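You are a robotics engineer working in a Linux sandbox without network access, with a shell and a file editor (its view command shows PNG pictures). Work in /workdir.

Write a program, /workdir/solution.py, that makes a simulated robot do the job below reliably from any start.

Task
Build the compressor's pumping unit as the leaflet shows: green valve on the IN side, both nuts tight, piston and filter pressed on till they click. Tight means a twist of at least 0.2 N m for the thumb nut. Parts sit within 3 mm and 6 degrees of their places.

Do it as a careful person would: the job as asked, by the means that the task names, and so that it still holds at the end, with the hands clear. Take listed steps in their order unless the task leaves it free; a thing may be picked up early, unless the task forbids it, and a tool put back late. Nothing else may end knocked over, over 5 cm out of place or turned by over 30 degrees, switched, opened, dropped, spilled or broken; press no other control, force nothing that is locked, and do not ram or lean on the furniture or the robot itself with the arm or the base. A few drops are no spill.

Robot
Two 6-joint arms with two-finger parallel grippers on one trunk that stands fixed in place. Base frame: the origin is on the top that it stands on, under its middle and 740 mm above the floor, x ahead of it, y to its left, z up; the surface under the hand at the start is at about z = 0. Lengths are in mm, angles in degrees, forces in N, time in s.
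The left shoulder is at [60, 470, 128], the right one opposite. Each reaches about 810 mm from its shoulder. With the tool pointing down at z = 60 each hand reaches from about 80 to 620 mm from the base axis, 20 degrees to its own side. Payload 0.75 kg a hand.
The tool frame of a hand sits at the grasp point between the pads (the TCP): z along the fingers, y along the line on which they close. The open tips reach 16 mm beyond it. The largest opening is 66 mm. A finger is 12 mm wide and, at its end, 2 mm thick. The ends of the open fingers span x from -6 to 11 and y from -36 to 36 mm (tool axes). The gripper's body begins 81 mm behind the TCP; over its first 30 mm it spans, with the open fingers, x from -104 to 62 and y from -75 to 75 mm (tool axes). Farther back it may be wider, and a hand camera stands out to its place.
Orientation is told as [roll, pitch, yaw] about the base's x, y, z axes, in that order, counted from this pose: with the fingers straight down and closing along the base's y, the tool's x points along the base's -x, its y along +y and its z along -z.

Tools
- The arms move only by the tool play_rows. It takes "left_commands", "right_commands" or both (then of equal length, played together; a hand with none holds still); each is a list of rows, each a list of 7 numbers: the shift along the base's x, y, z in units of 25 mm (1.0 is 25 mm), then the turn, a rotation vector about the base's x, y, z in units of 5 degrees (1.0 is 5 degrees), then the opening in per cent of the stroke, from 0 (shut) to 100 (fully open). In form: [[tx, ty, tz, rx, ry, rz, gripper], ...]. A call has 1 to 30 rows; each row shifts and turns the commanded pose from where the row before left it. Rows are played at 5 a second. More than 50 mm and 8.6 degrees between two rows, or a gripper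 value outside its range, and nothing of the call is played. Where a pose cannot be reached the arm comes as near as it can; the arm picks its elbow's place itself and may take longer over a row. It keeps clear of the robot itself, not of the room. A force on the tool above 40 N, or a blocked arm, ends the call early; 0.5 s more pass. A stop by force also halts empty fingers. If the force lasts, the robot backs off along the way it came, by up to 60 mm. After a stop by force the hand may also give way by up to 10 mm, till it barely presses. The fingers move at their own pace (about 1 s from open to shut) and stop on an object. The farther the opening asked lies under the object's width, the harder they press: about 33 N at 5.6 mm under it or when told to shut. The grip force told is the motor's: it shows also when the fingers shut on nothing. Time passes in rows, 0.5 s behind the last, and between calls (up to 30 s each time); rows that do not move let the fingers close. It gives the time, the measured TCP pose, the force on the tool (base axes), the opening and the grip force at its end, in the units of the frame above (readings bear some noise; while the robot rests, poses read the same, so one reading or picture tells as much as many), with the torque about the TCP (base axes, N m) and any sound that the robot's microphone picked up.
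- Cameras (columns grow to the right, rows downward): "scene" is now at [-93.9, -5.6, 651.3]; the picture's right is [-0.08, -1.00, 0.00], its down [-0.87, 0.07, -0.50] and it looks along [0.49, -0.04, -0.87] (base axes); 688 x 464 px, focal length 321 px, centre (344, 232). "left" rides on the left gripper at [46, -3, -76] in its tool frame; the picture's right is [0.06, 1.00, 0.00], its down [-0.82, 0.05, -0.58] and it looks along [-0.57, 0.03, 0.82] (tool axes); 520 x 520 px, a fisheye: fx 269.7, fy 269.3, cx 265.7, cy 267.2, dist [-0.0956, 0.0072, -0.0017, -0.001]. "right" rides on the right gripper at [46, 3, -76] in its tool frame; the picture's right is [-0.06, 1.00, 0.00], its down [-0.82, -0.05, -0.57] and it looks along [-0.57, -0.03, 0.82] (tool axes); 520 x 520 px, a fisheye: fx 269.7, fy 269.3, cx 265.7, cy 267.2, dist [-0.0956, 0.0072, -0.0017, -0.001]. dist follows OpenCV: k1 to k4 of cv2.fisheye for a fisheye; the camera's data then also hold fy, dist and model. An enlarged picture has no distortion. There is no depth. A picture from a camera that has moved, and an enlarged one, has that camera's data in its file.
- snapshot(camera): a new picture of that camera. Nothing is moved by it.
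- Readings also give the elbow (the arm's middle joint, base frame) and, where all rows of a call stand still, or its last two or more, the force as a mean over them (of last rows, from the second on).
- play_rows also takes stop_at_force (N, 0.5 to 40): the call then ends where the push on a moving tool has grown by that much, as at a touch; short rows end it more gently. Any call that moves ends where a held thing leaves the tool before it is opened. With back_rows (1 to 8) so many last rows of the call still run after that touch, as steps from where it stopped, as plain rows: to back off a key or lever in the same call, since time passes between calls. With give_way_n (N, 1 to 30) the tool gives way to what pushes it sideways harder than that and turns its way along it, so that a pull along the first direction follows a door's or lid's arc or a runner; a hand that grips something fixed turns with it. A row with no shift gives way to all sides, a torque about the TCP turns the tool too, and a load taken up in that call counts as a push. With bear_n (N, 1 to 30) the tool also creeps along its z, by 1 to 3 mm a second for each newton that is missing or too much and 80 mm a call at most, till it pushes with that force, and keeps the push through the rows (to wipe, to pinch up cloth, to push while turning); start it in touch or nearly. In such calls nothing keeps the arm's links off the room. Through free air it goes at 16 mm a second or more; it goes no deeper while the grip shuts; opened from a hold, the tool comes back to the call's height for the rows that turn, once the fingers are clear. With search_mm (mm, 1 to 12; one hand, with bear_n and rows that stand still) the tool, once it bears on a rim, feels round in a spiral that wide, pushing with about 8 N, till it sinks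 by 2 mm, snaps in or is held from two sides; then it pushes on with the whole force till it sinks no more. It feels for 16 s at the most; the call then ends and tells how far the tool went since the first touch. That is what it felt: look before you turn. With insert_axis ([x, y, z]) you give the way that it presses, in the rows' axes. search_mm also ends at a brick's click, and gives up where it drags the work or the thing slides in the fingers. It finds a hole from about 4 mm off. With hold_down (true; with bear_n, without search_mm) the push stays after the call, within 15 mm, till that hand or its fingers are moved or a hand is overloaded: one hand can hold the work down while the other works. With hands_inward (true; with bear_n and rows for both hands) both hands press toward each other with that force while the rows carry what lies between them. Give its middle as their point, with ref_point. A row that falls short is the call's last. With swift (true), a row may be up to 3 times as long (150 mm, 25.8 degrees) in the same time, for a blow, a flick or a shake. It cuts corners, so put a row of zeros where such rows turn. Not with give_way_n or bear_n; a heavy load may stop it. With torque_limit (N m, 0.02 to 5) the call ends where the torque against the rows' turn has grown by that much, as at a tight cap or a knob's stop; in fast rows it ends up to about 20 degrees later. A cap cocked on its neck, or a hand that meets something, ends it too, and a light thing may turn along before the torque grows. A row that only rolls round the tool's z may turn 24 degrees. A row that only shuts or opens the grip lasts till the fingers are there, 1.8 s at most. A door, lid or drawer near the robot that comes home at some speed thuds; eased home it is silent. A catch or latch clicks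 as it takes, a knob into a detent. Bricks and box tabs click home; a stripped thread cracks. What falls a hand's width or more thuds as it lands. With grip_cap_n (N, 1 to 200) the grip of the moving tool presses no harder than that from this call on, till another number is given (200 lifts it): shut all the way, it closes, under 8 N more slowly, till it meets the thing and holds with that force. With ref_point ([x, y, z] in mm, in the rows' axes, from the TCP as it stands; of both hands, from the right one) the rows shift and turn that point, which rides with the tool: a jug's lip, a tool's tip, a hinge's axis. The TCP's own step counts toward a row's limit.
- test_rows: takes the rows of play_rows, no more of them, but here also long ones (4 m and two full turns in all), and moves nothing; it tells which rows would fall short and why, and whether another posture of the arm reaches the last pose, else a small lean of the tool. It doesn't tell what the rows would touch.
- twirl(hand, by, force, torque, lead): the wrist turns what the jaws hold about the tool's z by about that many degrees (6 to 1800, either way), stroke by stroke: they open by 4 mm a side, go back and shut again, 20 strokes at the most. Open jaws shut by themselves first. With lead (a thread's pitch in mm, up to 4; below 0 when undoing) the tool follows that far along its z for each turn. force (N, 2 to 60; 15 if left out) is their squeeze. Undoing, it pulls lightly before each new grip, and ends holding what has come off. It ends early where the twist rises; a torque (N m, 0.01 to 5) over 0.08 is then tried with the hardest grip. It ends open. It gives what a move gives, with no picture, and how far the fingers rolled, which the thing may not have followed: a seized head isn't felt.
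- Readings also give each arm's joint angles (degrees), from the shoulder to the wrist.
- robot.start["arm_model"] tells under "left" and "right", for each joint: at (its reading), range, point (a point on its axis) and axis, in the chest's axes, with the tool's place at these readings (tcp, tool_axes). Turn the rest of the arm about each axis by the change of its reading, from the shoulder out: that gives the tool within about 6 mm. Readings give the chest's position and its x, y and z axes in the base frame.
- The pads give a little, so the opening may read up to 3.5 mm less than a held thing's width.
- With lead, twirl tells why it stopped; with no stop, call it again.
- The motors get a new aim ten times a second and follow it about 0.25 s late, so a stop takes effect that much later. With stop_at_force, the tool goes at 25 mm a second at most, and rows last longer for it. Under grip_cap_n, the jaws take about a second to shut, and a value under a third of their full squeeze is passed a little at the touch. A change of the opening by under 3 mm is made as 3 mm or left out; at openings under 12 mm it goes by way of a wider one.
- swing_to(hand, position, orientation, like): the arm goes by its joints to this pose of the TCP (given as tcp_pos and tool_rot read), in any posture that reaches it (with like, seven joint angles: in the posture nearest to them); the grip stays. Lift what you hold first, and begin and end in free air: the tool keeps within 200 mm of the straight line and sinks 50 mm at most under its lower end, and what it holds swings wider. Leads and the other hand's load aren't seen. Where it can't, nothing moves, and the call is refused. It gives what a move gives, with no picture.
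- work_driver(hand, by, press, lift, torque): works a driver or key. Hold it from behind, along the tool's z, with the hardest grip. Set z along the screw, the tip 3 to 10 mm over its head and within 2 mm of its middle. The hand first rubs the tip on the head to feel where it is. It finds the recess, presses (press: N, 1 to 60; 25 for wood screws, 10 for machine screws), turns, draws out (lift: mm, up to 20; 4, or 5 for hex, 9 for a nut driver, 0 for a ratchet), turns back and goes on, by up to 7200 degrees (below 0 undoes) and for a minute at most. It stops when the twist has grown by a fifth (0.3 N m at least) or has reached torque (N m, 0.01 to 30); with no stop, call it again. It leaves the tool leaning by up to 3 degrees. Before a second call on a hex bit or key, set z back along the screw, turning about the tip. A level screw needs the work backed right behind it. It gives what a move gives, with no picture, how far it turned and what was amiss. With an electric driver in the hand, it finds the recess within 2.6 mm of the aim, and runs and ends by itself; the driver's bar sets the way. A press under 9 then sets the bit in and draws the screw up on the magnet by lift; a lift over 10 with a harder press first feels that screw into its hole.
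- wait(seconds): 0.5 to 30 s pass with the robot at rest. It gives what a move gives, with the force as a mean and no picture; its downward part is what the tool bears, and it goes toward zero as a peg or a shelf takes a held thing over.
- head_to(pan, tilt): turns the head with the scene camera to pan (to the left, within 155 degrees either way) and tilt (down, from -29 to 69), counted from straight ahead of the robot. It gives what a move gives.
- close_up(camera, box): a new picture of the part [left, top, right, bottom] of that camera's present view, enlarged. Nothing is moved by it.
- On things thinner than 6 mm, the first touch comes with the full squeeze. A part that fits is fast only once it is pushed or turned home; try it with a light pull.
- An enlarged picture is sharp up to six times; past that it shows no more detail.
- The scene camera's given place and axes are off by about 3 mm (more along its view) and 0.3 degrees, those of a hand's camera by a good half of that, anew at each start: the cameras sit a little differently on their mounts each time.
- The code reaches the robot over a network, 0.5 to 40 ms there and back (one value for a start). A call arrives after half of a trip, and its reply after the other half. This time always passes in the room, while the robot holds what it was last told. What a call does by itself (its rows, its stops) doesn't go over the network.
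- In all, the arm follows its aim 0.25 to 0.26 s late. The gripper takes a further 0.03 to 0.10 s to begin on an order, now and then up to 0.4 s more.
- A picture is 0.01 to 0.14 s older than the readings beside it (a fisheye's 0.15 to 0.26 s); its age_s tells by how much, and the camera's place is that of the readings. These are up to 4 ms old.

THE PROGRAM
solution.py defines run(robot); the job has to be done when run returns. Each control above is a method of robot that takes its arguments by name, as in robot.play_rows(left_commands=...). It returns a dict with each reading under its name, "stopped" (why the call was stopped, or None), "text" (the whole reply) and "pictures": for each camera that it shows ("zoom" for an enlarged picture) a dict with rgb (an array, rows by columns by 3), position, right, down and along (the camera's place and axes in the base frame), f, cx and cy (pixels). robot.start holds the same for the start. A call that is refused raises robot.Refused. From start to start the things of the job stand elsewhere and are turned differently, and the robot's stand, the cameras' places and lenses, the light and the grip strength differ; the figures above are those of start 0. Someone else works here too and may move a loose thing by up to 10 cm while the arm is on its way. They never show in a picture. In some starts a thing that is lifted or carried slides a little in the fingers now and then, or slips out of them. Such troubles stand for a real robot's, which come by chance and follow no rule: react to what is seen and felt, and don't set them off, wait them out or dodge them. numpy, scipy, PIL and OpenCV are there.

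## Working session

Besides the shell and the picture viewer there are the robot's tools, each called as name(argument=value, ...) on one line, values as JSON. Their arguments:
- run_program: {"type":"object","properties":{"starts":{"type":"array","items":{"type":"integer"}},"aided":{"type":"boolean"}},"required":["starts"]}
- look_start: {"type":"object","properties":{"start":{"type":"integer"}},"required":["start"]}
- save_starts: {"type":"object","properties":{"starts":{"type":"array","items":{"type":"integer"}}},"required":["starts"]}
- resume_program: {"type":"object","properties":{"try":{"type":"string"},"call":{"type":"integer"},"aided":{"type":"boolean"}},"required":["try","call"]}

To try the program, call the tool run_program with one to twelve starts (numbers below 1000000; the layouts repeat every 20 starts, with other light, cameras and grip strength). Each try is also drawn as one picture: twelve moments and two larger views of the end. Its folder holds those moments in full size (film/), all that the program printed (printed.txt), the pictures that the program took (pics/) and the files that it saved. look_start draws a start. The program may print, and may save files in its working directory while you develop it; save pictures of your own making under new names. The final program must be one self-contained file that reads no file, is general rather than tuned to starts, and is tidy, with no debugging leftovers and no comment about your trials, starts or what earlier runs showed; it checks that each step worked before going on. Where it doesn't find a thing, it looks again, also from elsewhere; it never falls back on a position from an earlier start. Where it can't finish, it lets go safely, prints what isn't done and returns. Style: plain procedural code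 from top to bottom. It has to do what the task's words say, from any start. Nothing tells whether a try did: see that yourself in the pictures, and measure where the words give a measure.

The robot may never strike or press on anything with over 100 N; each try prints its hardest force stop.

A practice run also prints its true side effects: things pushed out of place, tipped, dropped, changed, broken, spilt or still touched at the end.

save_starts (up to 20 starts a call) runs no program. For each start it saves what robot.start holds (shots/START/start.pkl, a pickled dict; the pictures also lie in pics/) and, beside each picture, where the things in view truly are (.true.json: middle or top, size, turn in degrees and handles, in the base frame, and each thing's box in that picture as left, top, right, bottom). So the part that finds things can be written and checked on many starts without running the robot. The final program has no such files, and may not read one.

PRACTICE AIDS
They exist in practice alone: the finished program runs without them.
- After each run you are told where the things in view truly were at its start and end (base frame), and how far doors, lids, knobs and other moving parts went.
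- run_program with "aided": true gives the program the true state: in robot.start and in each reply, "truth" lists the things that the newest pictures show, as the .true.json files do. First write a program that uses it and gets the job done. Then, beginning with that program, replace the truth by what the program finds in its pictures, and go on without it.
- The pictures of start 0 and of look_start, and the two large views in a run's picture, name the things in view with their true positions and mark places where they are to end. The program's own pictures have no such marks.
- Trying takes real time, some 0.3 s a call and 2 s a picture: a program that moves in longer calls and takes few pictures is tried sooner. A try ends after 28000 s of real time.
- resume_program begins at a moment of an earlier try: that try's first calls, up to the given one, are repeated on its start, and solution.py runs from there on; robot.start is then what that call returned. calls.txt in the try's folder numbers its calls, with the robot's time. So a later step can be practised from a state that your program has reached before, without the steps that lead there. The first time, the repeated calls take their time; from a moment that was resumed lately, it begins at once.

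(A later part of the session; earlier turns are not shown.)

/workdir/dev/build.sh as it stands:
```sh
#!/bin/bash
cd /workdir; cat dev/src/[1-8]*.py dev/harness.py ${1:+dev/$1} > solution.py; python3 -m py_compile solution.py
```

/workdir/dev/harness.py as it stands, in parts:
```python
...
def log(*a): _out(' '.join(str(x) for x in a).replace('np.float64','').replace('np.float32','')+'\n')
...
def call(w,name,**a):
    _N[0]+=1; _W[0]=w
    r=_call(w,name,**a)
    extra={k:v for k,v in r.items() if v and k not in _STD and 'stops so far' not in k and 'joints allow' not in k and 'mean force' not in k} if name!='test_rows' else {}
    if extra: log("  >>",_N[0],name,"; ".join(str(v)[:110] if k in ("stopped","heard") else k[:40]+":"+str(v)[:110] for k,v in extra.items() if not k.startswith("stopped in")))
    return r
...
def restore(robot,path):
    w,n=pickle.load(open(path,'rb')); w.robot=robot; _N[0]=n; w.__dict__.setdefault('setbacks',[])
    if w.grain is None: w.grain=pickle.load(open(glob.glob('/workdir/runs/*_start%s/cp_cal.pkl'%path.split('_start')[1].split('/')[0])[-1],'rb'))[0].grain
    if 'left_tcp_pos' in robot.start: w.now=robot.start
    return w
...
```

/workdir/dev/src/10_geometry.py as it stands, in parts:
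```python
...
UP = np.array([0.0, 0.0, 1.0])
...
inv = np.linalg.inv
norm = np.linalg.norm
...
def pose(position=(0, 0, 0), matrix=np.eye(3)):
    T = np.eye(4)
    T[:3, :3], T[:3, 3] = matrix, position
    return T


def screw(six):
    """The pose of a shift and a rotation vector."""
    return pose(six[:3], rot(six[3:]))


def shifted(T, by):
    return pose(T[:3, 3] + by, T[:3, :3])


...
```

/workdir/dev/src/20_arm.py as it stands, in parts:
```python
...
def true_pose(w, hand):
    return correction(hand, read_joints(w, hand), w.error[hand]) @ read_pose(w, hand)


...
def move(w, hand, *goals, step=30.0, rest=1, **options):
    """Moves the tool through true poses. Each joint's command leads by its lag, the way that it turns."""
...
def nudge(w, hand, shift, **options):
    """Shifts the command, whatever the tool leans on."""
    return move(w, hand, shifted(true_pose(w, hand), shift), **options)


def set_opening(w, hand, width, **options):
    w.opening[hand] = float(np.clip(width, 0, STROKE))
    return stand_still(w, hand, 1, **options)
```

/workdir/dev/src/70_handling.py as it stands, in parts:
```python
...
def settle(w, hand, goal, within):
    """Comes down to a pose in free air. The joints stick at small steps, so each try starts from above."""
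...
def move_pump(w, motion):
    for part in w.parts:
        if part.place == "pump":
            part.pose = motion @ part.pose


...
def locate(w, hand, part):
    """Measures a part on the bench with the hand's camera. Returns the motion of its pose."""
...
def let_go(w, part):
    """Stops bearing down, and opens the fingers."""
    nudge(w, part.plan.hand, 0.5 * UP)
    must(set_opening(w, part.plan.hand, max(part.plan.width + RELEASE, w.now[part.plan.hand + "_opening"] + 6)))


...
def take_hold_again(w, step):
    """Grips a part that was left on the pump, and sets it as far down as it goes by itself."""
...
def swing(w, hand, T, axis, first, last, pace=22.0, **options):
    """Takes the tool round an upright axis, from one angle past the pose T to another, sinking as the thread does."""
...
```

run_program(starts=[69,70,71,78,64,72,76,79,61,63])

```text
start 69: the program ran to its end; ended at 1010 s after 655 calls; force stops 0; side effects: none; picture: runs/052_start69/film.png
truly, at the start (base frame, mm): cylinder liner middle [191.0, 205.0, 25.0], turned -37.0 degrees; finned cylinder middle [290.0, 317.0, 23.0], turned 162.0 degrees; valve plate middle [335.0, 82.0, 5.0], turned 78.0 degrees; inlet valve middle [317.0, -127.0, 10.0], turned 49.0 degrees; outlet valve middle [379.0, -138.0, 10.0], turned -26.0 degrees; cylinder head middle [197.0, -460.0, 18.0], turned -85.0 degrees; black spacer middle [482.0, -245.0, 4.0], turned 31.0 degrees; black spacer middle [271.0, -169.0, 4.0], turned 152.0 degrees; piston middle [157.0, -190.0, 14.0], turned -142.0 degrees; thumb nut middle [95.0, -124.0, 7.0], turned -12.0 degrees; thumb nut middle [321.0, -440.0, 7.0], turned 83.0 degrees; intake filter middle [238.0, -214.0, 15.0], turned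 0.0 degrees; pump crankcase middle [230.0, -70.0, 81.0], turned -90.0 degrees; leaflet middle [521.0, 15.0, 133.0], turned -92.0 degrees
truly, at the end (base frame, mm): cylinder liner middle [218.0, -71.0, 87.0], turned -51.0 degrees; finned cylinder middle [218.0, -71.0, 89.0], turned -90.0 degrees; valve plate middle [218.0, -72.0, 117.0], turned 90.0 degrees; outlet valve middle [218.0, -84.0, 126.0], turned -86.0 degrees; cylinder head middle [218.0, -72.0, 140.0], turned -90.0 degrees; black spacer middle [218.0, -106.0, 150.0], turned -177.0 degrees; thumb nut middle [219.0, -106.0, 160.0], turned -165.0 degrees; thumb nut middle [218.0, -38.0, 160.0], turned -67.0 degrees; intake filter middle [218.0, -72.0, 168.0], turned -16.0 degrees; pressure gauge middle [190.0, 573.0, 43.0], turned -90.0 degrees; regulator bonnet middle [305.0, 570.0, 32.0], turned -90.0 degrees; wooden stand middle [190.0, 625.0, 11.0], turned -90.0 degrees; blue coupler middle [190.0, 677.0, 34.0], turned -90.0 degrees; valve plunger middle [280.0, 700.0, 25.0], turned -90.0 degrees

start 70: the program ran to its end; ended at 1004 s after 667 calls; force stops 0; side effects: none; picture: runs/052_start70/film.png
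truly, at the start (base frame, mm): cylinder liner middle [256.0, 205.0, 25.0], turned -145.0 degrees; finned cylinder middle [319.0, 16.0, 23.0], turned -163.0 degrees; valve plate middle [172.0, 132.0, 5.0], turned -1.0 degrees; inlet valve middle [394.0, -170.0, 10.0], turned -18.0 degrees; outlet valve middle [301.0, -344.0, 10.0], turned -114.0 degrees; cylinder head middle [428.0, -409.0, 18.0], turned -176.0 degrees; black spacer middle [205.0, -461.0, 4.0], turned 4.0 degrees; black spacer middle [408.0, -12.0, 4.0], turned -22.0 degrees; piston middle [44.0, 187.0, 14.0], turned 105.0 degrees; thumb nut middle [173.0, -391.0, 7.0], turned -83.0 degrees; thumb nut middle [304.0, -404.0, 7.0], turned 107.0 degrees; intake filter middle [112.0, -70.0, 15.0], turned -50.0 degrees; regulator bonnet middle [305.0, 520.0, 32.0], turned -90.0 degrees; pressure gauge middle [190.0, 523.0, 43.0], turned -90.0 degrees; valve plunger middle [280.0, 650.0, 25.0], turned -90.0 degrees; wooden stand middle [190.0, 575.0, 11.0], turned -90.0 degrees
truly, at the end (base frame, mm): cylinder liner middle [221.0, -119.0, 87.0], turned -144.0 degrees; finned cylinder middle [220.0, -119.0, 89.0], turned -90.0 degrees; valve plate middle [221.0, -119.0, 117.0], turned 90.0 degrees; inlet valve middle [221.0, -107.0, 126.0], turned 42.0 degrees; cylinder head middle [221.0, -119.0, 140.0], turned -90.0 degrees; black spacer middle [221.0, -152.0, 150.0], turned -23.0 degrees; piston middle [221.0, -119.0, 86.0], turned -176.0 degrees; thumb nut middle [221.0, -153.0, 160.0], turned 64.0 degrees; thumb nut middle [221.0, -85.0, 160.0], turned -66.0 degrees; intake filter middle [221.0, -119.0, 168.0], turned 93.0 degrees; pressure gauge middle [190.0, 523.0, 43.0], turned -90.0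 degrees; regulator bonnet middle [305.0, 520.0, 32.0], turned -90.0 degrees; blue coupler middle [190.0, 627.0, 34.0], turned -90.0 degrees; wooden stand middle [190.0, 575.0, 11.0], turned -90.0 degrees; valve plunger middle [280.0, 650.0, 25.0], turned -90.0 degrees; regulator block middle [210.0, 800.0, 19.0], turned -90.0 degrees

start 71: the program ran to its end; ended at 1232 s after 835 calls; force stops 0; side effects: none; picture: runs/052_start71/film.png
truly, at the start (base frame, mm): cylinder liner middle [142.0, 114.0, 25.0], turned -6.0 degrees; finned cylinder middle [464.0, 52.0, 23.0], turned 95.0 degrees; valve plate middle [425.0, 331.0, 5.0], turned 81.0 degrees; inlet valve middle [337.0, -331.0, 10.0], turned -173.0 degrees; outlet valve middle [354.0, 197.0, 10.0], turned 37.0 degrees; cylinder head middle [146.0, -101.0, 18.0], turned -177.0 degrees; black spacer middle [458.0, 154.0, 4.0], turned 8.0 degrees; black spacer middle [362.0, -142.0, 4.0], turned -73.0 degrees; piston middle [309.0, 320.0, 14.0], turned 167.0 degrees; thumb nut middle [247.0, -207.0, 7.0], turned 170.0 degrees; thumb nut middle [388.0, -244.0, 7.0], turned -6.0 degrees; intake filter middle [268.0, -93.0, 15.0], turned 163.0 degrees; pump crankcase middle [330.0, 30.0, 81.0], turned -90.0 degrees; leaflet middle [666.0, 52.0, 133.0], turned -89.0 degrees
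truly, at the end (base frame, mm): finned cylinder middle [320.0, 31.0, 89.0], turned -90.0 degrees; valve plate middle [319.0, 31.0, 117.0], turned 89.0 degrees; cylinder head middle [320.0, 31.0, 140.0], turned 89.0 degrees; black spacer middle [320.0, -3.0, 150.0], turned -58.0 degrees; thumb nut middle [320.0, 65.0, 160.0], turned 14.0 degrees; thumb nut middle [319.0, -3.0, 160.0], turned 77.0 degrees; intake filter middle [320.0, 31.0, 168.0], turned -51.0 degrees; pressure gauge middle [290.0, 673.0, 43.0], turned -90.0 degrees; regulator bonnet middle [405.0, 670.0, 32.0], turned -90.0 degrees; wooden stand middle [290.0, 725.0, 11.0], turned -90.0 degrees; blue coupler middle [290.0, 777.0, 34.0], turned -90.0 degrees; valve plunger middle [380.0, 800.0, 25.0], turned -90.0 degrees
Trouble with the finned cylinder: stopped in row 14 (left hand): the held thing left the tool; the commanded pose 
Trouble with the nut: stopped in row 1 (right hand): the held thing left the tool; the commanded pose

start 78: the program ran to its end; ended at 1316 s after 1112 calls; force stops 3, the hardest at 40 N; side effects: none; picture: runs/052_start78/film.png
truly, at the start (base frame, mm): cylinder liner middle [84.0, 37.0, 25.0], turned -87.0 degrees; finned cylinder middle [93.0, 185.0, 23.0], turned 96.0 degrees; valve plate middle [231.0, 248.0, 5.0], turned 70.0 degrees; inlet valve middle [254.0, 0.0, 10.0], turned -16.0 degrees; outlet valve middle [339.0, -258.0, 10.0], turned 56.0 degrees; cylinder head middle [236.0, -521.0, 18.0], turned -145.0 degrees; black spacer middle [391.0, -375.0, 4.0], turned -178.0 degrees; black spacer middle [259.0, -430.0, 4.0], turned 147.0 degrees; piston middle [338.0, 2.0, 14.0], turned 85.0 degrees; thumb nut middle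 [313.0, -301.0, 7.0], turned 90.0 degrees; thumb nut middle [351.0, -167.0, 7.0], turned -18.0 degrees; intake filter middle [175.0, -390.0, 15.0], turned -47.0 degrees; regulator bonnet middle [305.0, 520.0, 32.0], turned -90.0 degrees; pressure gauge middle [190.0, 523.0, 43.0], turned -90.0 degrees; blue coupler middle [190.0, 627.0, 34.0], turned -90.0 degrees; wooden stand middle [190.0, 575.0, 11.0], turned -90.0 degrees
truly, at the end (base frame, mm): cylinder liner middle [225.0, -147.0, 87.0], turned 168.0 degrees; finned cylinder middle [224.0, -147.0, 89.0], turned -91.0 degrees; valve plate middle [224.0, -147.0, 117.0], turned 89.0 degrees; inlet valve middle [224.0, -136.0, 126.0], turned 13.0 degrees; outlet valve middle [224.0, -158.0, 126.0], turned 120.0 degrees; cylinder head middle [224.0, -147.0, 140.0], turned -91.0 degrees; black spacer middle [224.0, -180.0, 150.0], turned -164.0 degrees; black spacer middle [225.0, -113.0, 150.0], turned -173.0 degrees; thumb nut middle [224.0, -181.0, 160.0], turned -107.0 degrees; thumb nut middle [225.0, -113.0, 160.0], turned 132.0 degrees; intake filter middle [175.0, -390.0, 15.0], turned -47.0 degrees; pressure gauge middle [190.0, 523.0, 43.0], turned -90.0 degrees; regulator bonnet middle [305.0, 520.0, 32.0], turned -90.0 degrees; blue coupler middle [190.0, 627.0, 34.0], turned -90.0 degrees; wooden stand middle [190.0, 575.0, 11.0], turned -90.0 degrees; valve plunger middle [280.0, 650.0, 25.0], turned -90.0 degrees
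Trouble with the piston: stopped in row 7 (right hand): the held thing left the tool; the commanded pose 
Trouble with the liner: the liner is not where it was
Trouble with the finned cylinder: stopped in row 2 (left hand): the force on the tool passed its limit at 40 N (th
Trouble with the finned cylinder: stopped in row 4 (left hand): the force on the tool passed its limit at 40 N (th
Trouble with the finned cylinder: stopped in row 4 (left hand): the force on the tool passed its limit at 40 N (th
Trouble with the valve plate: stopped in row 7 (left hand): the held thing left the tool; the commanded pose i
Trouble with the valve plate: stopped in row 7 (left hand): the held thing left the tool; the commanded pose i
solution.py:83: RuntimeWarning: invalid value encountered in arccos
  b = np.degrees(np.arccos(min(1, (LINK ** 2 + d * d - upper ** 2) / (2 * LINK * d))))
Trouble with the filter: the hand cannot get to its place
Trouble with the filter: there is no filter that a hand can get at
Trouble with the filter: there is no filter that a hand can get at
Trouble with the filter: there is no filter that a hand can get at
Trouble with the filter: there is no filter that a hand can get at
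Trouble with the filter: there is no filter that a hand can get at
Trouble with the filter: there is no filter that a hand can get at
Trouble with the filter: there is no filter that a hand can get at
Not done: filter

start 64: the program ran to its end; ended at 221 s after 198 calls; force stops 0; side effects: none; picture: runs/052_start64/film.png
truly, at the start (base frame, mm): cylinder liner middle [201.0, 357.0, 25.0], turned 50.0 degrees; finned cylinder middle [162.0, 238.0, 23.0], turned -25.0 degrees; valve plate middle [259.0, 74.0, 5.0], turned -157.0 degrees; inlet valve middle [114.0, -220.0, 10.0], turned -148.0 degrees; outlet valve middle [157.0, 137.0, 10.0], turned -38.0 degrees; cylinder head middle [240.0, -163.0, 18.0], turned 26.0 degrees; black spacer middle [22.0, 123.0, 4.0], turned -8.0 degrees; black spacer middle [-49.0, -198.0, 4.0], turned -2.0 degrees; piston middle [39.0, 286.0, 14.0], turned 106.0 degrees; thumb nut middle [236.0, -69.0, 7.0], turned 157.0 degrees; thumb nut middle [420.0, -219.0, 7.0], turned -144.0 degrees; intake filter middle [128.0, -274.0, 15.0], turned -156.0 degrees; leaflet middle [452.0, 52.0, 133.0], turned -96.0 degrees; pump crankcase middle [130.0, 30.0, 81.0], turned -90.0 degrees
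truly, at the end (base frame, mm): cylinder liner middle [201.0, 357.0, 25.0], turned 50.0 degrees; finned cylinder middle [162.0, 238.0, 23.0], turned -25.0 degrees; valve plate middle [282.0, 286.0, 5.0], turned 135.0 degrees; inlet valve middle [114.0, -220.0, 10.0], turned -148.0 degrees; outlet valve middle [157.0, 137.0, 10.0], turned -38.0 degrees; cylinder head middle [240.0, -163.0, 18.0], turned 26.0 degrees; black spacer middle [22.0, 123.0, 4.0], turned -8.0 degrees; black spacer middle [-49.0, -198.0, 4.0], turned -2.0 degrees; piston middle [-47.0, 333.0, 14.0], turned 107.0 degrees; thumb nut middle [236.0, -69.0, 7.0], turned 157.0 degrees; thumb nut middle [420.0, -219.0, 7.0], turned -144.0 degrees; intake filter middle [128.0, -274.0, 15.0], turned -156.0 degrees; regulator bonnet middle [205.0, 670.0, 32.0], turned -90.0 degrees; wooden stand middle [90.0, 725.0, 11.0], turned -90.0 degrees
Trouble with the piston: the piston is not where it was
solution.py:83: RuntimeWarning: invalid value encountered in arccos
  b = np.degrees(np.arccos(min(1, (LINK ** 2 + d * d - upper ** 2) / (2 * LINK * d))))
Trouble with the piston: there is no piston that a hand can get at
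Trouble with the piston: there is no piston that a hand can get at
Trouble with the piston: there is no piston that a hand can get at
Trouble with the piston: there is no piston that a hand can get at
Trouble with the piston: there is no piston that a hand can get at
Trouble with the piston: there is no piston that a hand can get at
Trouble with the piston: there is no piston that a hand can get at
Not done: piston, liner, finned cylinder, valve plate, green valve, red valve, head, spacer, spacer, nut, nut, filter

start 72: the program ran to its end; ended at 1465 s after 1059 calls; force stops 0; side effects: none; picture: runs/052_start72/film.png
truly, at the start (base frame, mm): cylinder liner middle [340.0, 179.0, 25.0], turned 129.0 degrees; finned cylinder middle [34.0, 152.0, 23.0], turned 146.0 degrees; valve plate middle [306.0, 14.0, 5.0], turned -53.0 degrees; inlet valve middle [72.0, -225.0, 10.0], turned 147.0 degrees; outlet valve middle [236.0, -330.0, 10.0], turned 52.0 degrees; cylinder head middle [193.0, -175.0, 18.0], turned 81.0 degrees; black spacer middle [312.0, -329.0, 4.0], turned -62.0 degrees; black spacer middle [127.0, -271.0, 4.0], turned 87.0 degrees; piston middle [177.0, 224.0, 14.0], turned 130.0 degrees; thumb nut middle [72.0, -37.0, 7.0], turned -20.0 degrees; thumb nut middle [42.0, -104.0, 7.0], turned 43.0 degrees; intake filter middle [315.0, -168.0, 15.0], turned 7.0 degrees; pump crankcase middle [180.0, -20.0, 81.0], turned -90.0 degrees; leaflet middle [510.0, -76.0, 133.0], turned -93.0 degrees
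truly, at the end (base frame, mm): finned cylinder middle [190.0, -3.0, 89.0], turned -91.0 degrees; valve plate middle [190.0, -3.0, 117.0], turned -92.0 degrees; cylinder head middle [190.0, -4.0, 140.0], turned 89.0 degrees; black spacer middle [191.0, 30.0, 150.0], turned 40.0 degrees; black spacer middle [188.0, -38.0, 150.0], turned 55.0 degrees; thumb nut middle [189.0, -38.0, 160.0], turned 159.0 degrees; thumb nut middle [191.0, 30.0, 160.0], turned 101.0 degrees; intake filter middle [190.0, -4.0, 168.0], turned 134.0 degrees; regulator bonnet middle [255.0, 620.0, 32.0], turned -90.0 degrees; pressure gauge middle [140.0, 623.0, 43.0], turned -90.0 degrees; wooden stand middle [140.0, 675.0, 11.0], turned -90.0 degrees; valve plunger middle [230.0, 750.0, 25.0], turned -90.0 degrees
Trouble with the nut: the nut is not where it was
Trouble with the nut: the nut does not get tight

start 76: the program ran to its end; ended at 1236 s after 862 calls; force stops 0; side effects: none; picture: runs/052_start76/film.png
truly, at the start (base frame, mm): cylinder liner middle [323.0, 9.0, 25.0], turned 162.0 degrees; finned cylinder middle [251.0, 224.0, 23.0], turned -154.0 degrees; valve plate middle [47.0, 313.0, 5.0], turned -65.0 degrees; inlet valve middle [295.0, -266.0, 10.0], turned 86.0 degrees; outlet valve middle [245.0, -187.0, 10.0], turned 111.0 degrees; cylinder head middle [178.0, -221.0, 18.0], turned 87.0 degrees; black spacer middle [71.0, -181.0, 4.0], turned -67.0 degrees; black spacer middle [267.0, -19.0, 4.0], turned 127.0 degrees; piston middle [157.0, 229.0, 14.0], turned 172.0 degrees; thumb nut middle [151.0, -374.0, 7.0], turned 149.0 degrees; thumb nut middle [-48.0, -273.0, 7.0], turned -54.0 degrees; intake filter middle [2.0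, -138.0, 15.0], turned -78.0 degrees; regulator bonnet middle [255.0, 620.0, 32.0], turned -90.0 degrees; pressure gauge middle [140.0, 623.0, 43.0], turned -90.0 degrees; valve plunger middle [230.0, 750.0, 25.0], turned -90.0 degrees; wooden stand middle [140.0, 675.0, 11.0], turned -90.0 degrees
truly, at the end (base frame, mm): finned cylinder middle [167.0, -22.0, 89.0], turned 91.0 degrees; valve plate middle [167.0, -22.0, 117.0], turned 90.0 degrees; cylinder head middle [167.0, -21.0, 140.0], turned 90.0 degrees; black spacer middle [167.0, -56.0, 150.0], turned 8.0 degrees; black spacer middle [167.0, 12.0, 150.0], turned 127.0 degrees; thumb nut middle [167.0, 12.0, 160.0], turned 113.0 degrees; thumb nut middle [168.0, -56.0, 160.0], turned 149.0 degrees; intake filter middle [167.0, -21.0, 168.0], turned -35.0 degrees; regulator bonnet middle [255.0, 620.0, 32.0], turned -90.0 degrees; pressure gauge middle [140.0, 623.0, 43.0], turned -90.0 degrees; wooden stand middle [140.0, 675.0, 11.0], turned -90.0 degrees; valve plunger middle [230.0, 750.0, 25.0], turned -90.0 degrees
Trouble with the valve plate: the valve plate is not where it was

start 79: the program ran to its end; ended at 1356 s after 979 calls; force stops 0; side effects: none; picture: runs/052_start79/film.png
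truly, at the start (base frame, mm): cylinder liner middle [288.0, 286.0, 25.0], turned -62.0 degrees; finned cylinder middle [-16.0, 222.0, 23.0], turned -126.0 degrees; valve plate middle [289.0, 166.0, 5.0], turned -61.0 degrees; inlet valve middle [291.0, 67.0, 10.0], turned 35.0 degrees; outlet valve middle [333.0, -274.0, 10.0], turned -98.0 degrees; cylinder head middle [-6.0, -273.0, 18.0], turned 128.0 degrees; black spacer middle [304.0, -88.0, 4.0], turned -131.0 degrees; black spacer middle [438.0, -157.0, 4.0], turned 95.0 degrees; piston middle [119.0, 233.0, 14.0], turned 62.0 degrees; thumb nut middle [269.0, -312.0, 7.0], turned -152.0 degrees; thumb nut middle [84.0, -90.0, 7.0], turned -168.0 degrees; intake filter middle [396.0, -241.0, 15.0], turned 69.0 degrees; leaflet middle [487.0, 116.0, 133.0], turned -84.0 degrees; pump crankcase middle [180.0, -20.0, 81.0], turned -90.0 degrees
truly, at the end (base frame, mm): finned cylinder middle [167.0, -28.0, 89.0], turned 90.0 degrees; valve plate middle [168.0, -28.0, 117.0], turned -91.0 degrees; cylinder head middle [168.0, -29.0, 140.0], turned 89.0 degrees; black spacer middle [168.0, 5.0, 150.0], turned -178.0 degrees; black spacer middle [167.0, -62.0, 150.0], turned 128.0 degrees; thumb nut middle [168.0, 6.0, 160.0], turned 174.0 degrees; thumb nut middle [167.0, -62.0, 160.0], turned -96.0 degrees; intake filter middle [168.0, -29.0, 168.0], turned -80.0 degrees; regulator bonnet middle [255.0, 620.0, 32.0], turned -90.0 degrees; pressure gauge middle [140.0, 623.0, 43.0], turned -90.0 degrees; wooden stand middle [140.0, 675.0, 11.0], turned -90.0 degrees; blue coupler middle [140.0, 727.0, 34.0], turned -90.0 degrees; valve plunger middle [230.0, 750.0, 25.0], turned -90.0 degrees
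Trouble with the valve plate: the valve plate is not where it was

start 61: the program ran to its end; ended at 1230 s after 812 calls; force stops 0; side effects: none; picture: runs/052_start61/film.png
truly, at the start (base frame, mm): cylinder liner middle [87.0, 198.0, 25.0], turned -176.0 degrees; finned cylinder middle [393.0, 225.0, 23.0], turned -110.0 degrees; valve plate middle [258.0, 354.0, 5.0], turned 2.0 degrees; inlet valve middle [202.0, -225.0, 10.0], turned 93.0 degrees; outlet valve middle [391.0, -127.0, 10.0], turned -68.0 degrees; cylinder head middle [420.0, -8.0, 18.0], turned 176.0 degrees; black spacer middle [432.0, -102.0, 4.0], turned -64.0 degrees; black spacer middle [387.0, 61.0, 4.0], turned 120.0 degrees; piston middle [423.0, 367.0, 14.0], turned 152.0 degrees; thumb nut middle [298.0, -59.0, 7.0], turned 39.0 degrees; thumb nut middle [374.0, -171.0, 7.0], turned -155.0 degrees; intake filter middle [337.0, -260.0, 15.0], turned 168.0 degrees; pump crankcase middle [280.0, 80.0, 81.0], turned -90.0 degrees; leaflet middle [605.0, 98.0, 133.0], turned -97.0 degrees
truly, at the end (base frame, mm): finned cylinder middle [268.0, 74.0, 89.0], turned -92.0 degrees; valve plate middle [269.0, 73.0, 117.0], turned -93.0 degrees; cylinder head middle [268.0, 74.0, 140.0], turned 87.0 degrees; thumb nut middle [270.0, 108.0, 160.0], turned -174.0 degrees; thumb nut middle [267.0, 40.0, 160.0], turned -99.0 degrees; intake filter middle [268.0, 74.0, 168.0], turned -108.0 degrees; pressure gauge middle [240.0, 723.0, 43.0], turned -90.0 degrees; regulator bonnet middle [355.0, 720.0, 32.0], turned -90.0 degrees; wooden stand middle [240.0, 775.0, 11.0], turned -90.0 degrees
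Trouble with the spacer: the spacer is not where it was

start 63: the program ran to its end; ended at 1035 s after 667 calls; force stops 0; side effects: none; picture: runs/052_start63/film.png
truly, at the start (base frame, mm): cylinder liner middle [251.0, 226.0, 25.0], turned -49.0 degrees; finned cylinder middle [359.0, 438.0, 23.0], turned -170.0 degrees; valve plate middle [219.0, 361.0, 5.0], turned 59.0 degrees; inlet valve middle [132.0, -100.0, 10.0], turned 164.0 degrees; outlet valve middle [269.0, -163.0, 10.0], turned -118.0 degrees; cylinder head middle [91.0, -210.0, 18.0], turned 157.0 degrees; black spacer middle [325.0, -279.0, 4.0], turned 142.0 degrees; black spacer middle [348.0, -73.0, 4.0], turned 167.0 degrees; piston middle [325.0, 269.0, 14.0], turned 48.0 degrees; thumb nut middle [232.0, -66.0, 7.0], turned 81.0 degrees; thumb nut middle [410.0, -1.0, 7.0], turned 142.0 degrees; intake filter middle [183.0, -180.0, 15.0], turned 172.0 degrees; pump crankcase middle [280.0, 80.0, 81.0], turned -90.0 degrees; leaflet middle [576.0, 172.0, 133.0], turned -92.0 degrees
truly, at the end (base frame, mm): finned cylinder middle [269.0, 81.0, 89.0], turned 88.0 degrees; valve plate middle [269.0, 80.0, 117.0], turned 89.0 degrees; cylinder head middle [269.0, 80.0, 140.0], turned 89.0 degrees; thumb nut middle [270.0, 114.0, 160.0], turned -134.0 degrees; thumb nut middle [269.0, 46.0, 160.0], turned -85.0 degrees; intake filter middle [269.0, 80.0, 168.0], turned 4.0 degrees; pressure gauge middle [240.0, 723.0, 43.0], turned -90.0 degrees; regulator bonnet middle [355.0, 720.0, 32.0], turned -90.0 degrees; wooden stand middle [240.0, 775.0, 11.0], turned -90.0 degrees; blue coupler middle [240.0, 827.0, 34.0], turned -90.0 degrees
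Trouble with the valve plate: the valve plate is not where it was
```

```bash
cd /workdir; grep -n -A14 "^filter" runs/052_start78/log.txt | cut -c1-260 | head -30; echo; grep -n -E "^finned|force on|Trouble" runs/052_start78/log.txt | cut -c1-200 | head -20
```

```text
254:filter right leans -0/-0 cost 2.6/13.8 [ 222.9 -349.    14.8]  rough t 1111.1 call 767
255-  >> 770 play_rows right hand out of reach, approached as f:row 9 (row 9: the arm would meet the robot's body; short by 9.0 mm and 0.0 degrees)
256-[78]  locate filter [-0.4 -0.9  0.4] 0.78
257-  >> 773 play_rows right hand out of reach, approached as f:row 1 (row 1: the arm would meet the robot's body; short by 9.0 mm and 0.0 degrees)
258-  >> 774 play_rows right hand out of reach, approached as f:row 1 (row 1: the arm would meet the robot's body; short by 5.0 mm and 0.0 degrees)
259-  >> 775 play_rows right hand out of reach, approached as f:row 1 (row 1: the arm would meet the robot's body; short by 4.0 mm and 0.0 degrees)
260-  >> 776 play_rows right hand out of reach, approached as f:row 1 (row 1: the arm would meet the robot's body; short by 5.0 mm and 0.0 degrees)
261-  >> 777 play_rows right hand out of reach, approached as f:row 1 (row 1: the arm would meet the robot's body; short by 5.0 mm and 0.0 degrees)
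262-  >> 778 play_rows right hand out of reach, approached as f:row 1 (row 1: the arm would meet the robot's body; short by 4.0 mm and 0.0 degrees)
263-  >> 779 play_rows right hand out of reach, approached as f:row 1 (row 1: the arm would meet the robot's body; short by 4.0 mm and 0.0 degrees)
264-  settle [-1.9 -1.1 53.9] [-2.  -1.1 53.8] [-2.1 -1.2 53.7] [-2.1 -1.2 53.7] [-2.2 -1.2 53.7] [-2.2 -1.3 53.5] [-2.3 -1.3 53.5]
265-## Trouble with the filter: the hand cannot get to its place
266-survey cra[ 224 -148] fil[ 190 -407]L missing []
267-## Trouble with the filter: there is no filter that a hand can get at
268-survey cra[ 224 -148] fil[ 190 -407]L missing []

9:## Trouble with the piston: stopped in row 7 (right hand): the held thing left the tool; the commanded pose 
28:## Trouble with the liner: the liner is not where it was
41:finned cylinder left leans -35/-35 cost 6.1/29.3 [206. 108.  -0.]  rough t 237.8 call 138
47:finned cylinder left leans -30/-30 cost 0.7/19.3 True   t 266.4 call 157
51:  >> 170 play_rows stopped in row 2 (left hand): the force on the tool passed its limit at 40 N (the readings are from after the 
52:## Trouble with the finned cylinder: stopped in row 2 (left hand): the force on the tool passed its limit at 40 N (th
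53:  >> 171 play_rows stopped in row 4 (left hand): the force on the tool passed its limit at 40 N (the readings are from after the 
54:## Trouble with the finned cylinder: stopped in row 4 (left hand): the force on the tool passed its limit at 40 N (th
55:  >> 172 play_rows stopped in row 4 (left hand): the force on the tool passed its limit at 40 N (the readings are from after the 
56:## Trouble with the finned cylinder: stopped in row 4 (left hand): the force on the tool passed its limit at 40 N (th
61:finned cylinder right leans 45/45 cost 8.4/15.2 [ 170. -288.   -0.]  rough t 333.1 call 198
68:finned cylinder right leans -0/-0 cost 0.0/0.0 True   t 376.7 call 218
84:## Trouble with the valve plate: stopped in row 7 (left hand): the held thing left the tool; the commanded pose i
91:## Trouble with the valve plate: stopped in row 7 (left hand): the held thing left the tool; the commanded pose i
265:## Trouble with the filter: the hand cannot get to its place
267:## Trouble with the filter: there is no filter that a hand can get at
269:## Trouble with the filter: there is no filter that a hand can get at
271:## Trouble with the filter: there is no filter that a hand can get at
273:## Trouble with the filter: there is no filter that a hand can get at
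275:## Trouble with the filter: there is no filter that a hand can get at
```

```bash
cd /workdir; grep -E "twist|^nut|Trouble|locate nut" runs/052_start72/log.txt | cut -c1-90 | awk '{printf "%s | ", $0; if (NR%2==0) print ""}' | sed 's/  */ /g' | head -60
```

```text
nut right leans -35/-35 cost 1.2/7.8 [314. 108. -0.] t 551.6 call 371 | [42] locate nut [ 0.6 -0.3 0.9] 1.0 | 
nut left leans -0/0 cost 0.0/2.0 True 300 t 598.0 call 397 | [44] locate nut [-2. 2.1 1. ] 1.0 | 
 twist 0.01 z 160.7 [ 3.9 0.6 13.4] 25.3 18.0 | [47] locate nut [-0.1 0.3 0.3] 0.98 | 
 twist 0.00 z 160.0 [ 2.4 0.9 15.1] 25.3 18.9 | [48] locate nut [-0.2 -0.4 0.1] 0.99 | 
 twist 0.00 z 159.3 [ 1. 1.3 15.9] 25.3 23.2 | [49] locate nut [ 0. 0.1 -0. ] 1.0 | 
 twist 0.00 z 158.4 [ 2.3 1.1 15.9] 25.3 23.3 | [50] locate nut [ 0. -0. 0.1] 0.99 | 
 twist 0.01 z 157.6 [ 2.8 1.2 14.9] 25.3 18.0 | [51] locate nut [-0.1 -0.2 -0. ] 0.99 | 
 twist 0.00 z 156.8 [ 2.4 1.3 15.3] 25.1 22.5 | [52] locate nut [-0. 0. 0.1] 0.99 | 
 twist 0.01 z 156.0 [ 3.1 1.2 14.3] 25.1 23.2 | [53] locate nut [ 0.2 0.1 -0. ] 0.99 | 
 twist 0.12 z 155.2 [ 2.6 -1.1 15.1] 25.1 23.1 | [54] locate nut [ 0.1 0.1 -0.1] 0.99 | 
 twist 0.17 z 154.9 [ 1. -0.5 18.3] 24.9 22.6 | [55] locate nut [ 0.1 -0.1 0. ] 0.97 | 
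 twist 0.18 z 154.8 [ 2.5 -0.3 16.8] 25.1 18.3 | [56] locate nut [-0. -0. 0.2] 0.99 | 
 twist 0.17 z 154.8 [ 2.1 -0.3 16.5] 25.1 18.2 | [57] locate nut [0.2 0. 0.2] 0.99 | 
 twist 0.23 z 154.9 [ 2.9 -0.5 16.3] 24.9 22.6 | [58] locate nut [-0. 0.1 0.2] 0.99 | 
 twist 0.21 z 154.9 [ 1.4 -0.6 16.6] 25.1 18.6 | nut right leans -45/-45 cost 4.3/10.6 [ 170. -216. -0.] t 820.6 call 559 | 
[60] locate nut [-4.5 4.4 0. ] 0.08 | ## Trouble with the nut: the nut is not where it was | 
nut right leans -45/-45 cost 2.1/8.3 [ 170. -216. -0.] t 837.9 call 575 | [61] locate nut [ 0.3 -0.1 0.8] 1.0 | 
nut right leans -0/0 cost 0.0/2.2 True 300 t 869.5 call 595 | [63] locate nut [-0.3 0.3 0.8] 0.97 | 
 twist 0.00 z 160.8 [ 2.3 -0.4 13.1] 25.1 18.3 | [66] locate nut [-0.4 0. -0. ] 0.98 | 
 twist 0.00 z 159.9 [ 3.9 -0.8 14.7] 25.1 22.9 | [67] locate nut [-0.1 -0.2 0.3] 0.95 | 
 twist 0.00 z 159.2 [ 2.6 -0.8 16.4] 25.3 19.0 | [68] locate nut [-0. 0.1 -0.2] 0.95 | 
 twist 0.00 z 158.3 [ 2.3 -0.9 15.4] 25.1 22.5 | [69] locate nut [ 0. 0.2 -0. ] 0.96 | 
 twist 0.00 z 157.4 [ 2.7 -0.7 17.7] 25.3 18.3 | [70] locate nut [ 0.2 -0.2 -0.1] 0.97 | 
 twist 0.00 z 156.6 [ 3.2 -0.5 14.4] 25.1 22.9 | [71] locate nut [-0.3 -0.1 0.1] 0.97 | 
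 twist 0.00 z 155.8 [ 2.5 -0.8 15.3] 25.3 18.8 | [72] locate nut [ 0.2 0.1 -0.1] 0.97 | 
 twist 0.12 z 154.9 [ 2.8 0.7 15. ] 25.3 22.6 | [73] locate nut [-0.3 -0.1 -0.1] 0.95 | 
 twist 0.21 z 154.6 [ 3.5 -0.2 16.8] 25.1 23.2 | [74] locate nut [ 0.4 -0.3 0.1] 0.96 | 
 twist 0.17 z 154.6 [ 2. 0.2 17.2] 25.1 23.5 | [75] locate nut [-0.4 0. 0. ] 0.95 | 
 twist 0.17 z 154.5 [ 2.4 0.1 15.2] 25.1 22.7 | [76] locate nut [ 0.1 -0.1 0.3] 0.94 | 
 twist 0.17 z 154.6 [ 3.4 -0.2 15.2] 25.1 23.0 | [77] locate nut [0.1 0.3 0.2] 0.93 | 
 twist 0.17 z 154.6 [ 3.9 -0.3 15.4] 25.1 22.6 | [78] locate nut [-0.2 -0.2 0.2] 0.96 | 
 twist 0.20 z 154.6 [ 2.7 -0.2 16. ] 25.1 23.1 | [79] locate nut [ 0. -0.4 0.2] 0.97 | 
 twist 0.20 z 154.6 [ 3.7 0.1 14.5] 24.9 22.6 | [80] locate nut [-0.2 0.1 0.1] 0.95 | 
 twist 0.18 z 154.6 [ 2.3 -0.3 15.6] 24.9 22.9 | [81] locate nut [ 0.2 -0. 0.3] 0.97 | 
 twist 0.17 z 154.6 [ 2.4 0.1 16.6] 24.9 18.7 | [82] locate nut [-0.2 -0.2 0. ] 0.95 | 
 twist 0.20 z 154.5 [ 2.3 0.2 14.3] 24.9 22.7 | [83] locate nut [0.1 0.1 0.3] 0.93 | 
 twist 0.17 z 154.6 [ 1.4 0. 15.4] 24.9 18.9 | [84] locate nut [-0.2 -0. 0.3] 0.96 | 
 twist 0.16 z 154.7 [ 4.7 0.2 17.7] 24.9 18.1 | [85] locate nut [-0. 0. 0.2] 0.95 | 
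 twist 0.17 z 154.7 [ 1.9 0. 16.5] 25.1 18.4 | [86] locate nut [ 0.1 -0.2 0.2] 0.94 | 
## Trouble with the nut: the nut does not get tight | twist 0.12 z 154.7 [ 2.3 -1. 18.7] 25.3 19.3 | 
[90] locate nut [ 0.6 -0.5 -0.2] 0.98 | twist 0.18 z 154.6 [ 2.1 -0.2 17.1] 24.9 22.4 | 
[91] locate nut [ 0. -0. 0.3] 0.97 | twist 0.20 z 154.7 [ 3. -0.3 17.3] 25.1 18.8 | 
[92] locate nut [-0.1 0. 0.2] 0.97 | twist 0.22 z 154.7 [ 2.6 0.1 14.6] 25.1 22.9 | 
[93] locate nut [-0.3 -0.8 -0. ] 0.97 | twist 0.20 z 154.6 [ 3.3 -0.2 16.6] 25.1 19.2 | 
[94] locate nut [ 0.1 -0.1 0.1] 0.94 | twist 0.19 z 154.6 [ 2.8 0.1 16. ] 25.1 23.5 | 
[95] locate nut [-0.2 -0.1 -0.1] 0.94 | twist 0.19 z 154.4 [ 2.7 -0.2 14.4] 25.1 23.1 | 
[96] locate nut [0.1 0.1 0.2] 0.98 | twist 0.21 z 154.5 [ 2.6 0. 14.5] 25.1 23.1 | 
```

```bash
cd /workdir; grep "checkpoint" runs/052_start72/log.txt | tail -4; for d in runs/052_* runs/045_* runs/039_*; do echo "$(basename $d) grip $(grep twist $d/log.txt | awk '{s+=$NF;n++} END{if(n)printf "%.1f",s/n}') $(grep twist $d/log.txt | awk '$2>0.125{printf "%s ",$2}' | cut -c1-70)"; done | sort -k3 -n | awk 'NF>2'; grep -l twirl dev/exp*.py
```

```text
== checkpoint 8 call 369 t 551.6
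== checkpoint 9 call 555 t 812.4
== checkpoint 10 call 990 t 1355.4
== checkpoint 11 call 1055 t 1457.3
052_start78 grip 20.1 0.18 0.21 0.21 0.20 0.19 0.23 0.23 
045_start49 grip 21.2 0.19 0.23 0.23 0.26 0.25 0.26 
052_start72 grip 21.2 0.17 0.18 0.17 0.23 0.21 0.21 0.17 0.17 0.17 0.17 0.20 0.20 0.18 0.17 
039_start59 grip 22.6 0.21 0.21 0.21 0.25 0.24 0.24 
045_start54 grip 23.2 0.18 0.38 0.29 0.33 0.25 0.26 0.22 
039_start52 grip 23.8 0.19 0.20 0.21 0.22 0.19 0.23 0.22 
045_start44 grip 23.8 0.22 0.32 0.25 0.30 0.33 0.30 
052_start69 grip 26.0 0.23 0.22 0.24 0.25 0.23 0.26 
052_start61 grip 27.1 0.22 0.19 0.22 0.24 0.24 0.26 
052_start76 grip 27.3 0.28 0.21 0.32 0.31 0.28 0.27 
039_start55 grip 27.9 0.22 0.27 0.23 0.25 0.23 0.28 
052_start79 grip 29.0 0.27 0.18 0.19 0.27 0.18 0.25 0.24 
045_start66 grip 29.7 0.20 0.20 0.19 0.20 0.29 0.24 0.23 0.21 0.19 
052_start63 grip 30.0 0.26 0.26 0.26 0.24 0.25 0.24 
052_start70 grip 30.1 0.26 0.29 0.29 0.18 0.22 0.17 0.30 
039_start56 grip 30.2 0.24 0.26 0.24 0.22 0.16 0.23 
045_start57 grip 30.4 0.31 0.27 0.27 0.33 0.30 0.36 
045_start60 grip 31.4 0.23 0.28 0.26 0.33 0.31 0.36 
052_start71 grip 31.4 0.20 0.22 0.19 0.19 0.27 0.24 0.27 0.22 
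dev/exp13.py
dev/exp19.py
dev/exp20.py
```

```bash
cd /workdir; sed -n 1,30p dev/exp20.py | cut -c1-200; cat > dev/expF.py <<'EOF'
def run(robot):
    w=restore(robot,'/workdir/runs/052_start72/cp_9.pkl'); step=w.steps[9]; nut=step.part; h=nut.plan.hand
    def tr(): 
        x=[x for x in w.now.get('truth',[]) if 'nut' in x['name'] and norm(np.array(x['centre'])-nut.pose[:3,3])<20]
        return '%.1f'%x[0]['yaw'] if x else '?'
    def show(t): log(t,'yaw',tr(),'tq %.2f'%w.now[h+'_ft_torque'][2],'open',w.now[h+'_opening'],'grip',w.now[h+'_grip_force'],'F',w.now[h+'_ft_force'],(inv(true_pose(w,h))@nut.pose)[:3,3])
    def turn(angles,pace,tag=None,**o):
        start=true_pose(w,h)
        for a,b in zip(angles,angles[1:]):
            swing(w,h,start,nut.pose[:3,3],-a,-b,pace,rest=0,**o)
            if tag: show('   %s %d'%(tag,b))
    def regrip(dz=-2,width=None):
        let_go(w,nut); nudge(w,h,22*UP,step=10)
        move(w,h,shifted(G0,20*UP),rest=3,swift=True)
        m=locate(w,h,nut); move_pump(w,pose(m[:3,3]*[1,1,0])); G0[:3,3]+=m[:3,3]*[1,1,0]
        settle(w,h,shifted(G0,dz*UP),1.4); set_opening(w,h,17 if width is None else width); show('regrip')
    take_hold_again(w,step); show('held')
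    G0=pose(nut.pose[:3,3])@screw([0,0,0,0,0,-80])@pose(-nut.pose[:3,3])@nut.pose@inv(nut.plan.held)
    regrip()
    turn([0,-15,-30,-45,-60],5,'undo'); regrip()
    turn(range(0,91,6),3,'slow')
    regrip(); turn([0,30],3); show('slow1')
    regrip(width=0); turn([0,30],3); show('shut')
    regrip(); turn([0,60],22); show('fast')
    regrip(); turn([0,60],22); show('fast')
    regrip(dz=-5); turn([0,10,20,30],3,'deep')
    regrip(dz=2); turn([0,10,20,30],3,'high')
    regrip(); r=call(w,'twirl',hand=h,by=90,force=60,torque=0.4,lead=1); log(r['text'][:300]); show('twirl')
    regrip(); show('end')
EOF
dev/build.sh expF.py
```

```text
def nut_truth(w):
    t=[x for x in w.now.get('truth',[]) if 'nut' in x['name'] and x['centre'][2]>100]
    return [int(x['yaw']) for x in t]
def run(robot):
    w=restore(robot,'/workdir/runs/036_start46/cp_a.pkl')
    step=w.steps[9]; part=step.part; hand=part.plan.hand; axis=part.pose[:3,3]
    def regrip(dx,dz,opening):
        set_opening(w,hand,36); nudge(w,hand,22*UP,step=10)
        g=nut_grip(step)@pose([-dx,0,dz])
        move(w,hand,shifted(g,20*UP)); settle(w,hand,g,1.0)
        set_opening(w,hand,opening)
    def turn(n,by,pace):
        first=true_pose(w,hand); out=[]
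        for k in range(n):
            swing(w,hand,first,axis,-by*k,-by*k-by,pace,rest=0)
            out.append('%.2f'%w.now[hand+'_ft_torque'][2])
        log('   ',*out,'nut',nut_truth(w),w.now[hand+'_opening'],w.now[hand+'_grip_force'],(inv(true_pose(w, hand)) @ np.r_[axis[:2], 160, 1])[:3])
    set_opening(w,hand,0); log('shut',w.now[hand+'_grip_force'])
    turn(16,6,3)
    for dx,dz,op in ((0,0,17),(0,0,0),(0,4,0),(0,-3,0),(2,4,0),(-2,0,0),(0,7,0)):
        regrip(dx,dz,op); log(dx,dz,op,w.now[hand+'_grip_force']); turn(6,6,3)
    regrip(0,0,0); log('fast'); turn(2,20,20)
    regrip(-2.5,0,36)
    for tq in (0.3,0.5):
        r=call(w,'twirl',hand=hand,by=60,torque=tq,lead=1,force=30)
        log(nut_truth(w),w.now[hand+'_opening'],w.now[hand+'_grip_force'],(inv(true_pose(w, hand)) @ np.r_[axis[:2], 160, 1])[:3])
        regrip(-2.5,0,36)
    withdraw(w,step)
```

resume_program(try="052_start72", call=555, aided=true)

```text
start 72: the program ran to its end; ended at 960 s after 124 calls; force stops 0; side effects: pump nut1 is still touched; picture: runs/053_start72/film.png
truly, at the start (base frame, mm): cylinder liner middle [340.0, 179.0, 25.0], turned 129.0 degrees; finned cylinder middle [34.0, 152.0, 23.0], turned 146.0 degrees; valve plate middle [306.0, 14.0, 5.0], turned -53.0 degrees; inlet valve middle [72.0, -225.0, 10.0], turned 147.0 degrees; outlet valve middle [236.0, -330.0, 10.0], turned 52.0 degrees; cylinder head middle [193.0, -175.0, 18.0], turned 81.0 degrees; black spacer middle [312.0, -329.0, 4.0], turned -62.0 degrees; black spacer middle [127.0, -271.0, 4.0], turned 87.0 degrees; piston middle [177.0, 224.0, 14.0], turned 130.0 degrees; thumb nut middle [72.0, -37.0, 7.0], turned -20.0 degrees; thumb nut middle [42.0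, -104.0, 7.0], turned 43.0 degrees; intake filter middle [315.0, -168.0, 15.0], turned 7.0 degrees; pump crankcase middle [180.0, -20.0, 81.0], turned -90.0 degrees; leaflet middle [510.0, -76.0, 133.0], turned -93.0 degrees
truly, at the end (base frame, mm): finned cylinder middle [190.0, -1.0, 89.0], turned -91.0 degrees; valve plate middle [191.0, -1.0, 117.0], turned -92.0 degrees; cylinder head middle [190.0, -2.0, 140.0], turned 90.0 degrees; black spacer middle [191.0, -37.0, 150.0], turned 55.0 degrees; thumb nut middle [72.0, -37.0, 7.0], turned -20.0 degrees; thumb nut middle [191.0, 32.0, 160.0], turned 96.0 degrees; intake filter middle [315.0, -168.0, 15.0], turned 7.0 degrees; pump crankcase middle [201.0, -2.0, 81.0], turned -91.0 degrees; leaflet middle [510.0, -76.0, 133.0], turned -93.0 degrees
```

```bash
cd /workdir; grep -v -E "locate|settle|seated|fit " runs/053*/log.txt | cut -c1-330 | sed 's/  */ /g'
```

```text
 sink left -6.2 [-1.9, 4.2, 3.9]
held yaw 102.0 tq 0.01 open 24.9 grip 18.8 F [-1.9, 4.2, 3.9] [ 2.9 -0.3 18.7]
regrip yaw 102.0 tq -0.02 open 25.3 grip 18.7 F [0.7, -6.1, 1.1] [ 2. -0. 14.7]
 undo -15 yaw 102.0 tq -0.19 open 25.1 grip 19.1 F [4.2, -13.0, -0.6] [ 2.4 -0.2 14.9]
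 undo -30 yaw 102.0 tq -0.21 open 25.3 grip 19.4 F [2.8, -6.1, 0.0] [ 4.2 0.3 15. ]
 undo -45 yaw 103.0 tq -0.17 open 25.1 grip 19.0 F [4.7, -12.4, -2.0] [ 1.7 0.1 15.2]
 undo -60 yaw 103.0 tq -0.18 open 25.3 grip 19.0 F [4.2, -11.6, -1.4] [ 1.2 0.1 15.3]
regrip yaw 103.0 tq -0.02 open 25.3 grip 18.3 F [-2.0, 2.4, 5.0] [ 1.3 -0.2 16.7]
 slow 6 yaw 103.0 tq 0.15 open 25.1 grip 17.7 F [-2.4, 7.4, -0.5] [ 1.6 -0.3 16.5]
 slow 12 yaw 103.0 tq 0.25 open 24.9 grip 22.7 F [-2.2, 7.2, -2.9] [ 1.9 -0.3 16.4]
 slow 18 yaw 103.0 tq 0.23 open 25.1 grip 23.2 F [3.2, -11.2, 1.8] [ 2.5 -0.1 16.4]
 slow 24 yaw 102.0 tq 0.26 open 25.1 grip 22.8 F [-3.0, 9.0, -3.7] [ 1.6 -0.2 16.4]
 slow 30 yaw 102.0 tq 0.16 open 25.1 grip 22.5 F [-2.3, 8.4, -4.3] [ 1. -0.3 16.3]
 slow 36 yaw 102.0 tq 0.18 open 25.1 grip 21.8 F [-1.0, 5.0, -4.9] [ 1.1 -0.4 16.5]
 slow 42 yaw 102.0 tq 0.24 open 24.9 grip 22.9 F [0.8, -4.8, -0.1] [ 1. -0.4 16.6]
 slow 48 yaw 102.0 tq 0.22 open 25.1 grip 22.8 F [-0.6, 0.6, -1.7] [ 0.9 -0.3 16.6]
 slow 54 yaw 101.0 tq 0.25 open 25.1 grip 23.0 F [-1.1, 4.3, -4.5] [ 1.3 -0.3 16.9]
 slow 60 yaw 101.0 tq 0.12 open 25.1 grip 23.2 F [0.5, 3.3, 2.1] [ 1.8 -0.3 16.8]
 slow 66 yaw 101.0 tq 0.13 open 25.1 grip 22.9 F [-2.0, 6.8, -0.8] [ 1.5 -0.3 16.7]
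 slow 72 yaw 101.0 tq 0.14 open 24.9 grip 22.5 F [1.5, -3.3, 3.7] [ 1.4 -0.5 16.5]
 slow 78 yaw 100.0 tq 0.17 open 25.1 grip 22.3 F [3.4, -10.9, 0.6] [ 1.2 -0.4 16.5]
 slow 84 yaw 100.0 tq 0.24 open 25.1 grip 23.0 F [-0.9, 6.1, -6.4] [ 0.6 -0.3 16.6]
 slow 90 yaw 100.0 tq 0.16 open 25.1 grip 22.5 F [-2.5, 5.6, -3.1] [ 1.7 -0.2 16.6]
regrip yaw 100.0 tq -0.03 open 25.3 grip 18.3 F [-0.7, -0.5, 2.5] [ 2.3 -0. 14.5]
slow1 yaw 100.0 tq 0.19 open 25.3 grip 18.6 F [-3.0, 9.3, 0.1] [ 2.6 -0.3 14.4]
regrip yaw 99.0 tq 0.00 open 25.1 grip 22.7 F [0.0, 0.0, 4.2] [ 3.2 0.1 15.1]
shut yaw 99.0 tq 0.23 open 25.1 grip 23.0 F [-2.4, 10.0, -5.0] [ 3.5 -0.2 15.4]
regrip yaw 99.0 tq 0.02 open 25.3 grip 18.4 F [-0.1, 0.3, 2.7] [ 2.3 0. 13.7]
fast yaw 99.0 tq 0.16 open 25.3 grip 19.1 F [-2.4, 8.4, -3.4] [ 2.4 -0.2 16. ]
regrip yaw 98.0 tq 0.03 open 25.1 grip 22.6 F [-1.8, 5.6, 0.1] [ 2.3 -0.2 15.9]
fast yaw 98.0 tq 0.27 open 25.3 grip 22.9 F [-1.9, 8.8, -2.8] [ 1.9 -0.3 16.5]
regrip yaw 98.0 tq -0.07 open 24.9 grip 22.5 F [-1.5, 1.7, 2.4] [ 2.2 -0.1 10.9]
 deep 10 yaw 98.0 tq 0.15 open 25.1 grip 22.5 F [-2.6, 9.7, -1.9] [ 2.1 -0.2 10.8]
 deep 20 yaw 98.0 tq 0.16 open 24.9 grip 22.3 F [2.9, -6.8, -1.3] [ 2.5 -0.2 11.2]
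 deep 30 yaw 97.0 tq 0.30 open 25.1 grip 22.9 F [-1.5, 6.1, -5.6] [ 2.4 -0.3 11.2]
regrip yaw 97.0 tq -0.01 open 25.1 grip 18.6 F [1.8, -4.3, 4.4] [ 3.4 -0. 19.5]
 high 10 yaw 97.0 tq 0.16 open 25.3 grip 18.7 F [-2.0, 4.3, 1.1] [ 4.2 -0.2 19.8]
 high 20 yaw 97.0 tq 0.14 open 24.9 grip 22.7 F [0.5, -4.1, 0.2] [ 2.6 -0.1 19.5]
 high 30 yaw 97.0 tq 0.24 open 25.1 grip 22.9 F [-3.6, 7.6, 0.1] [ 3.9 -0.1 19.7]
regrip yaw 96.0 tq 0.01 open 25.3 grip 18.9 F [-1.1, 3.9, 4.8] [ 2.6 -0.3 17.7]
 >> 671 twirl fingers rolled:90.0; strokes:2
clock: 950.3
left_tcp_pos: [186.8, 28.4, 171.0]
left_tool_rot: [-2.2, -2.5, -95.0]
left_ft_force: [0.4, -0.8, 2.0]
left_mean force: [-0.11, -0.78, 2.38]
left_ft_torque: [0.01, 0.05, 0.01]
left_opening: 39.3
left_grip_force: 0.0
left_joint angles: [72.7, 19.3, 0.0, 74.8, 3.0, 84.6, -22.7]
left_elbow:
twirl yaw 96.0 tq 0.01 open 39.3 grip 0.0 F [0.4, -0.8, 2.0] [ 1.3 -0.9 16.1]
regrip yaw 96.0 tq -0.03 open 25.3 grip 18.5 F [-0.2, -0.9, 3.6] [ 2.1 -0.1 15.6]
end yaw 96.0 tq -0.03 open 25.3 grip 18.5 F [-0.2, -0.9, 3.6] [ 2.1 -0.1 15.6]
```

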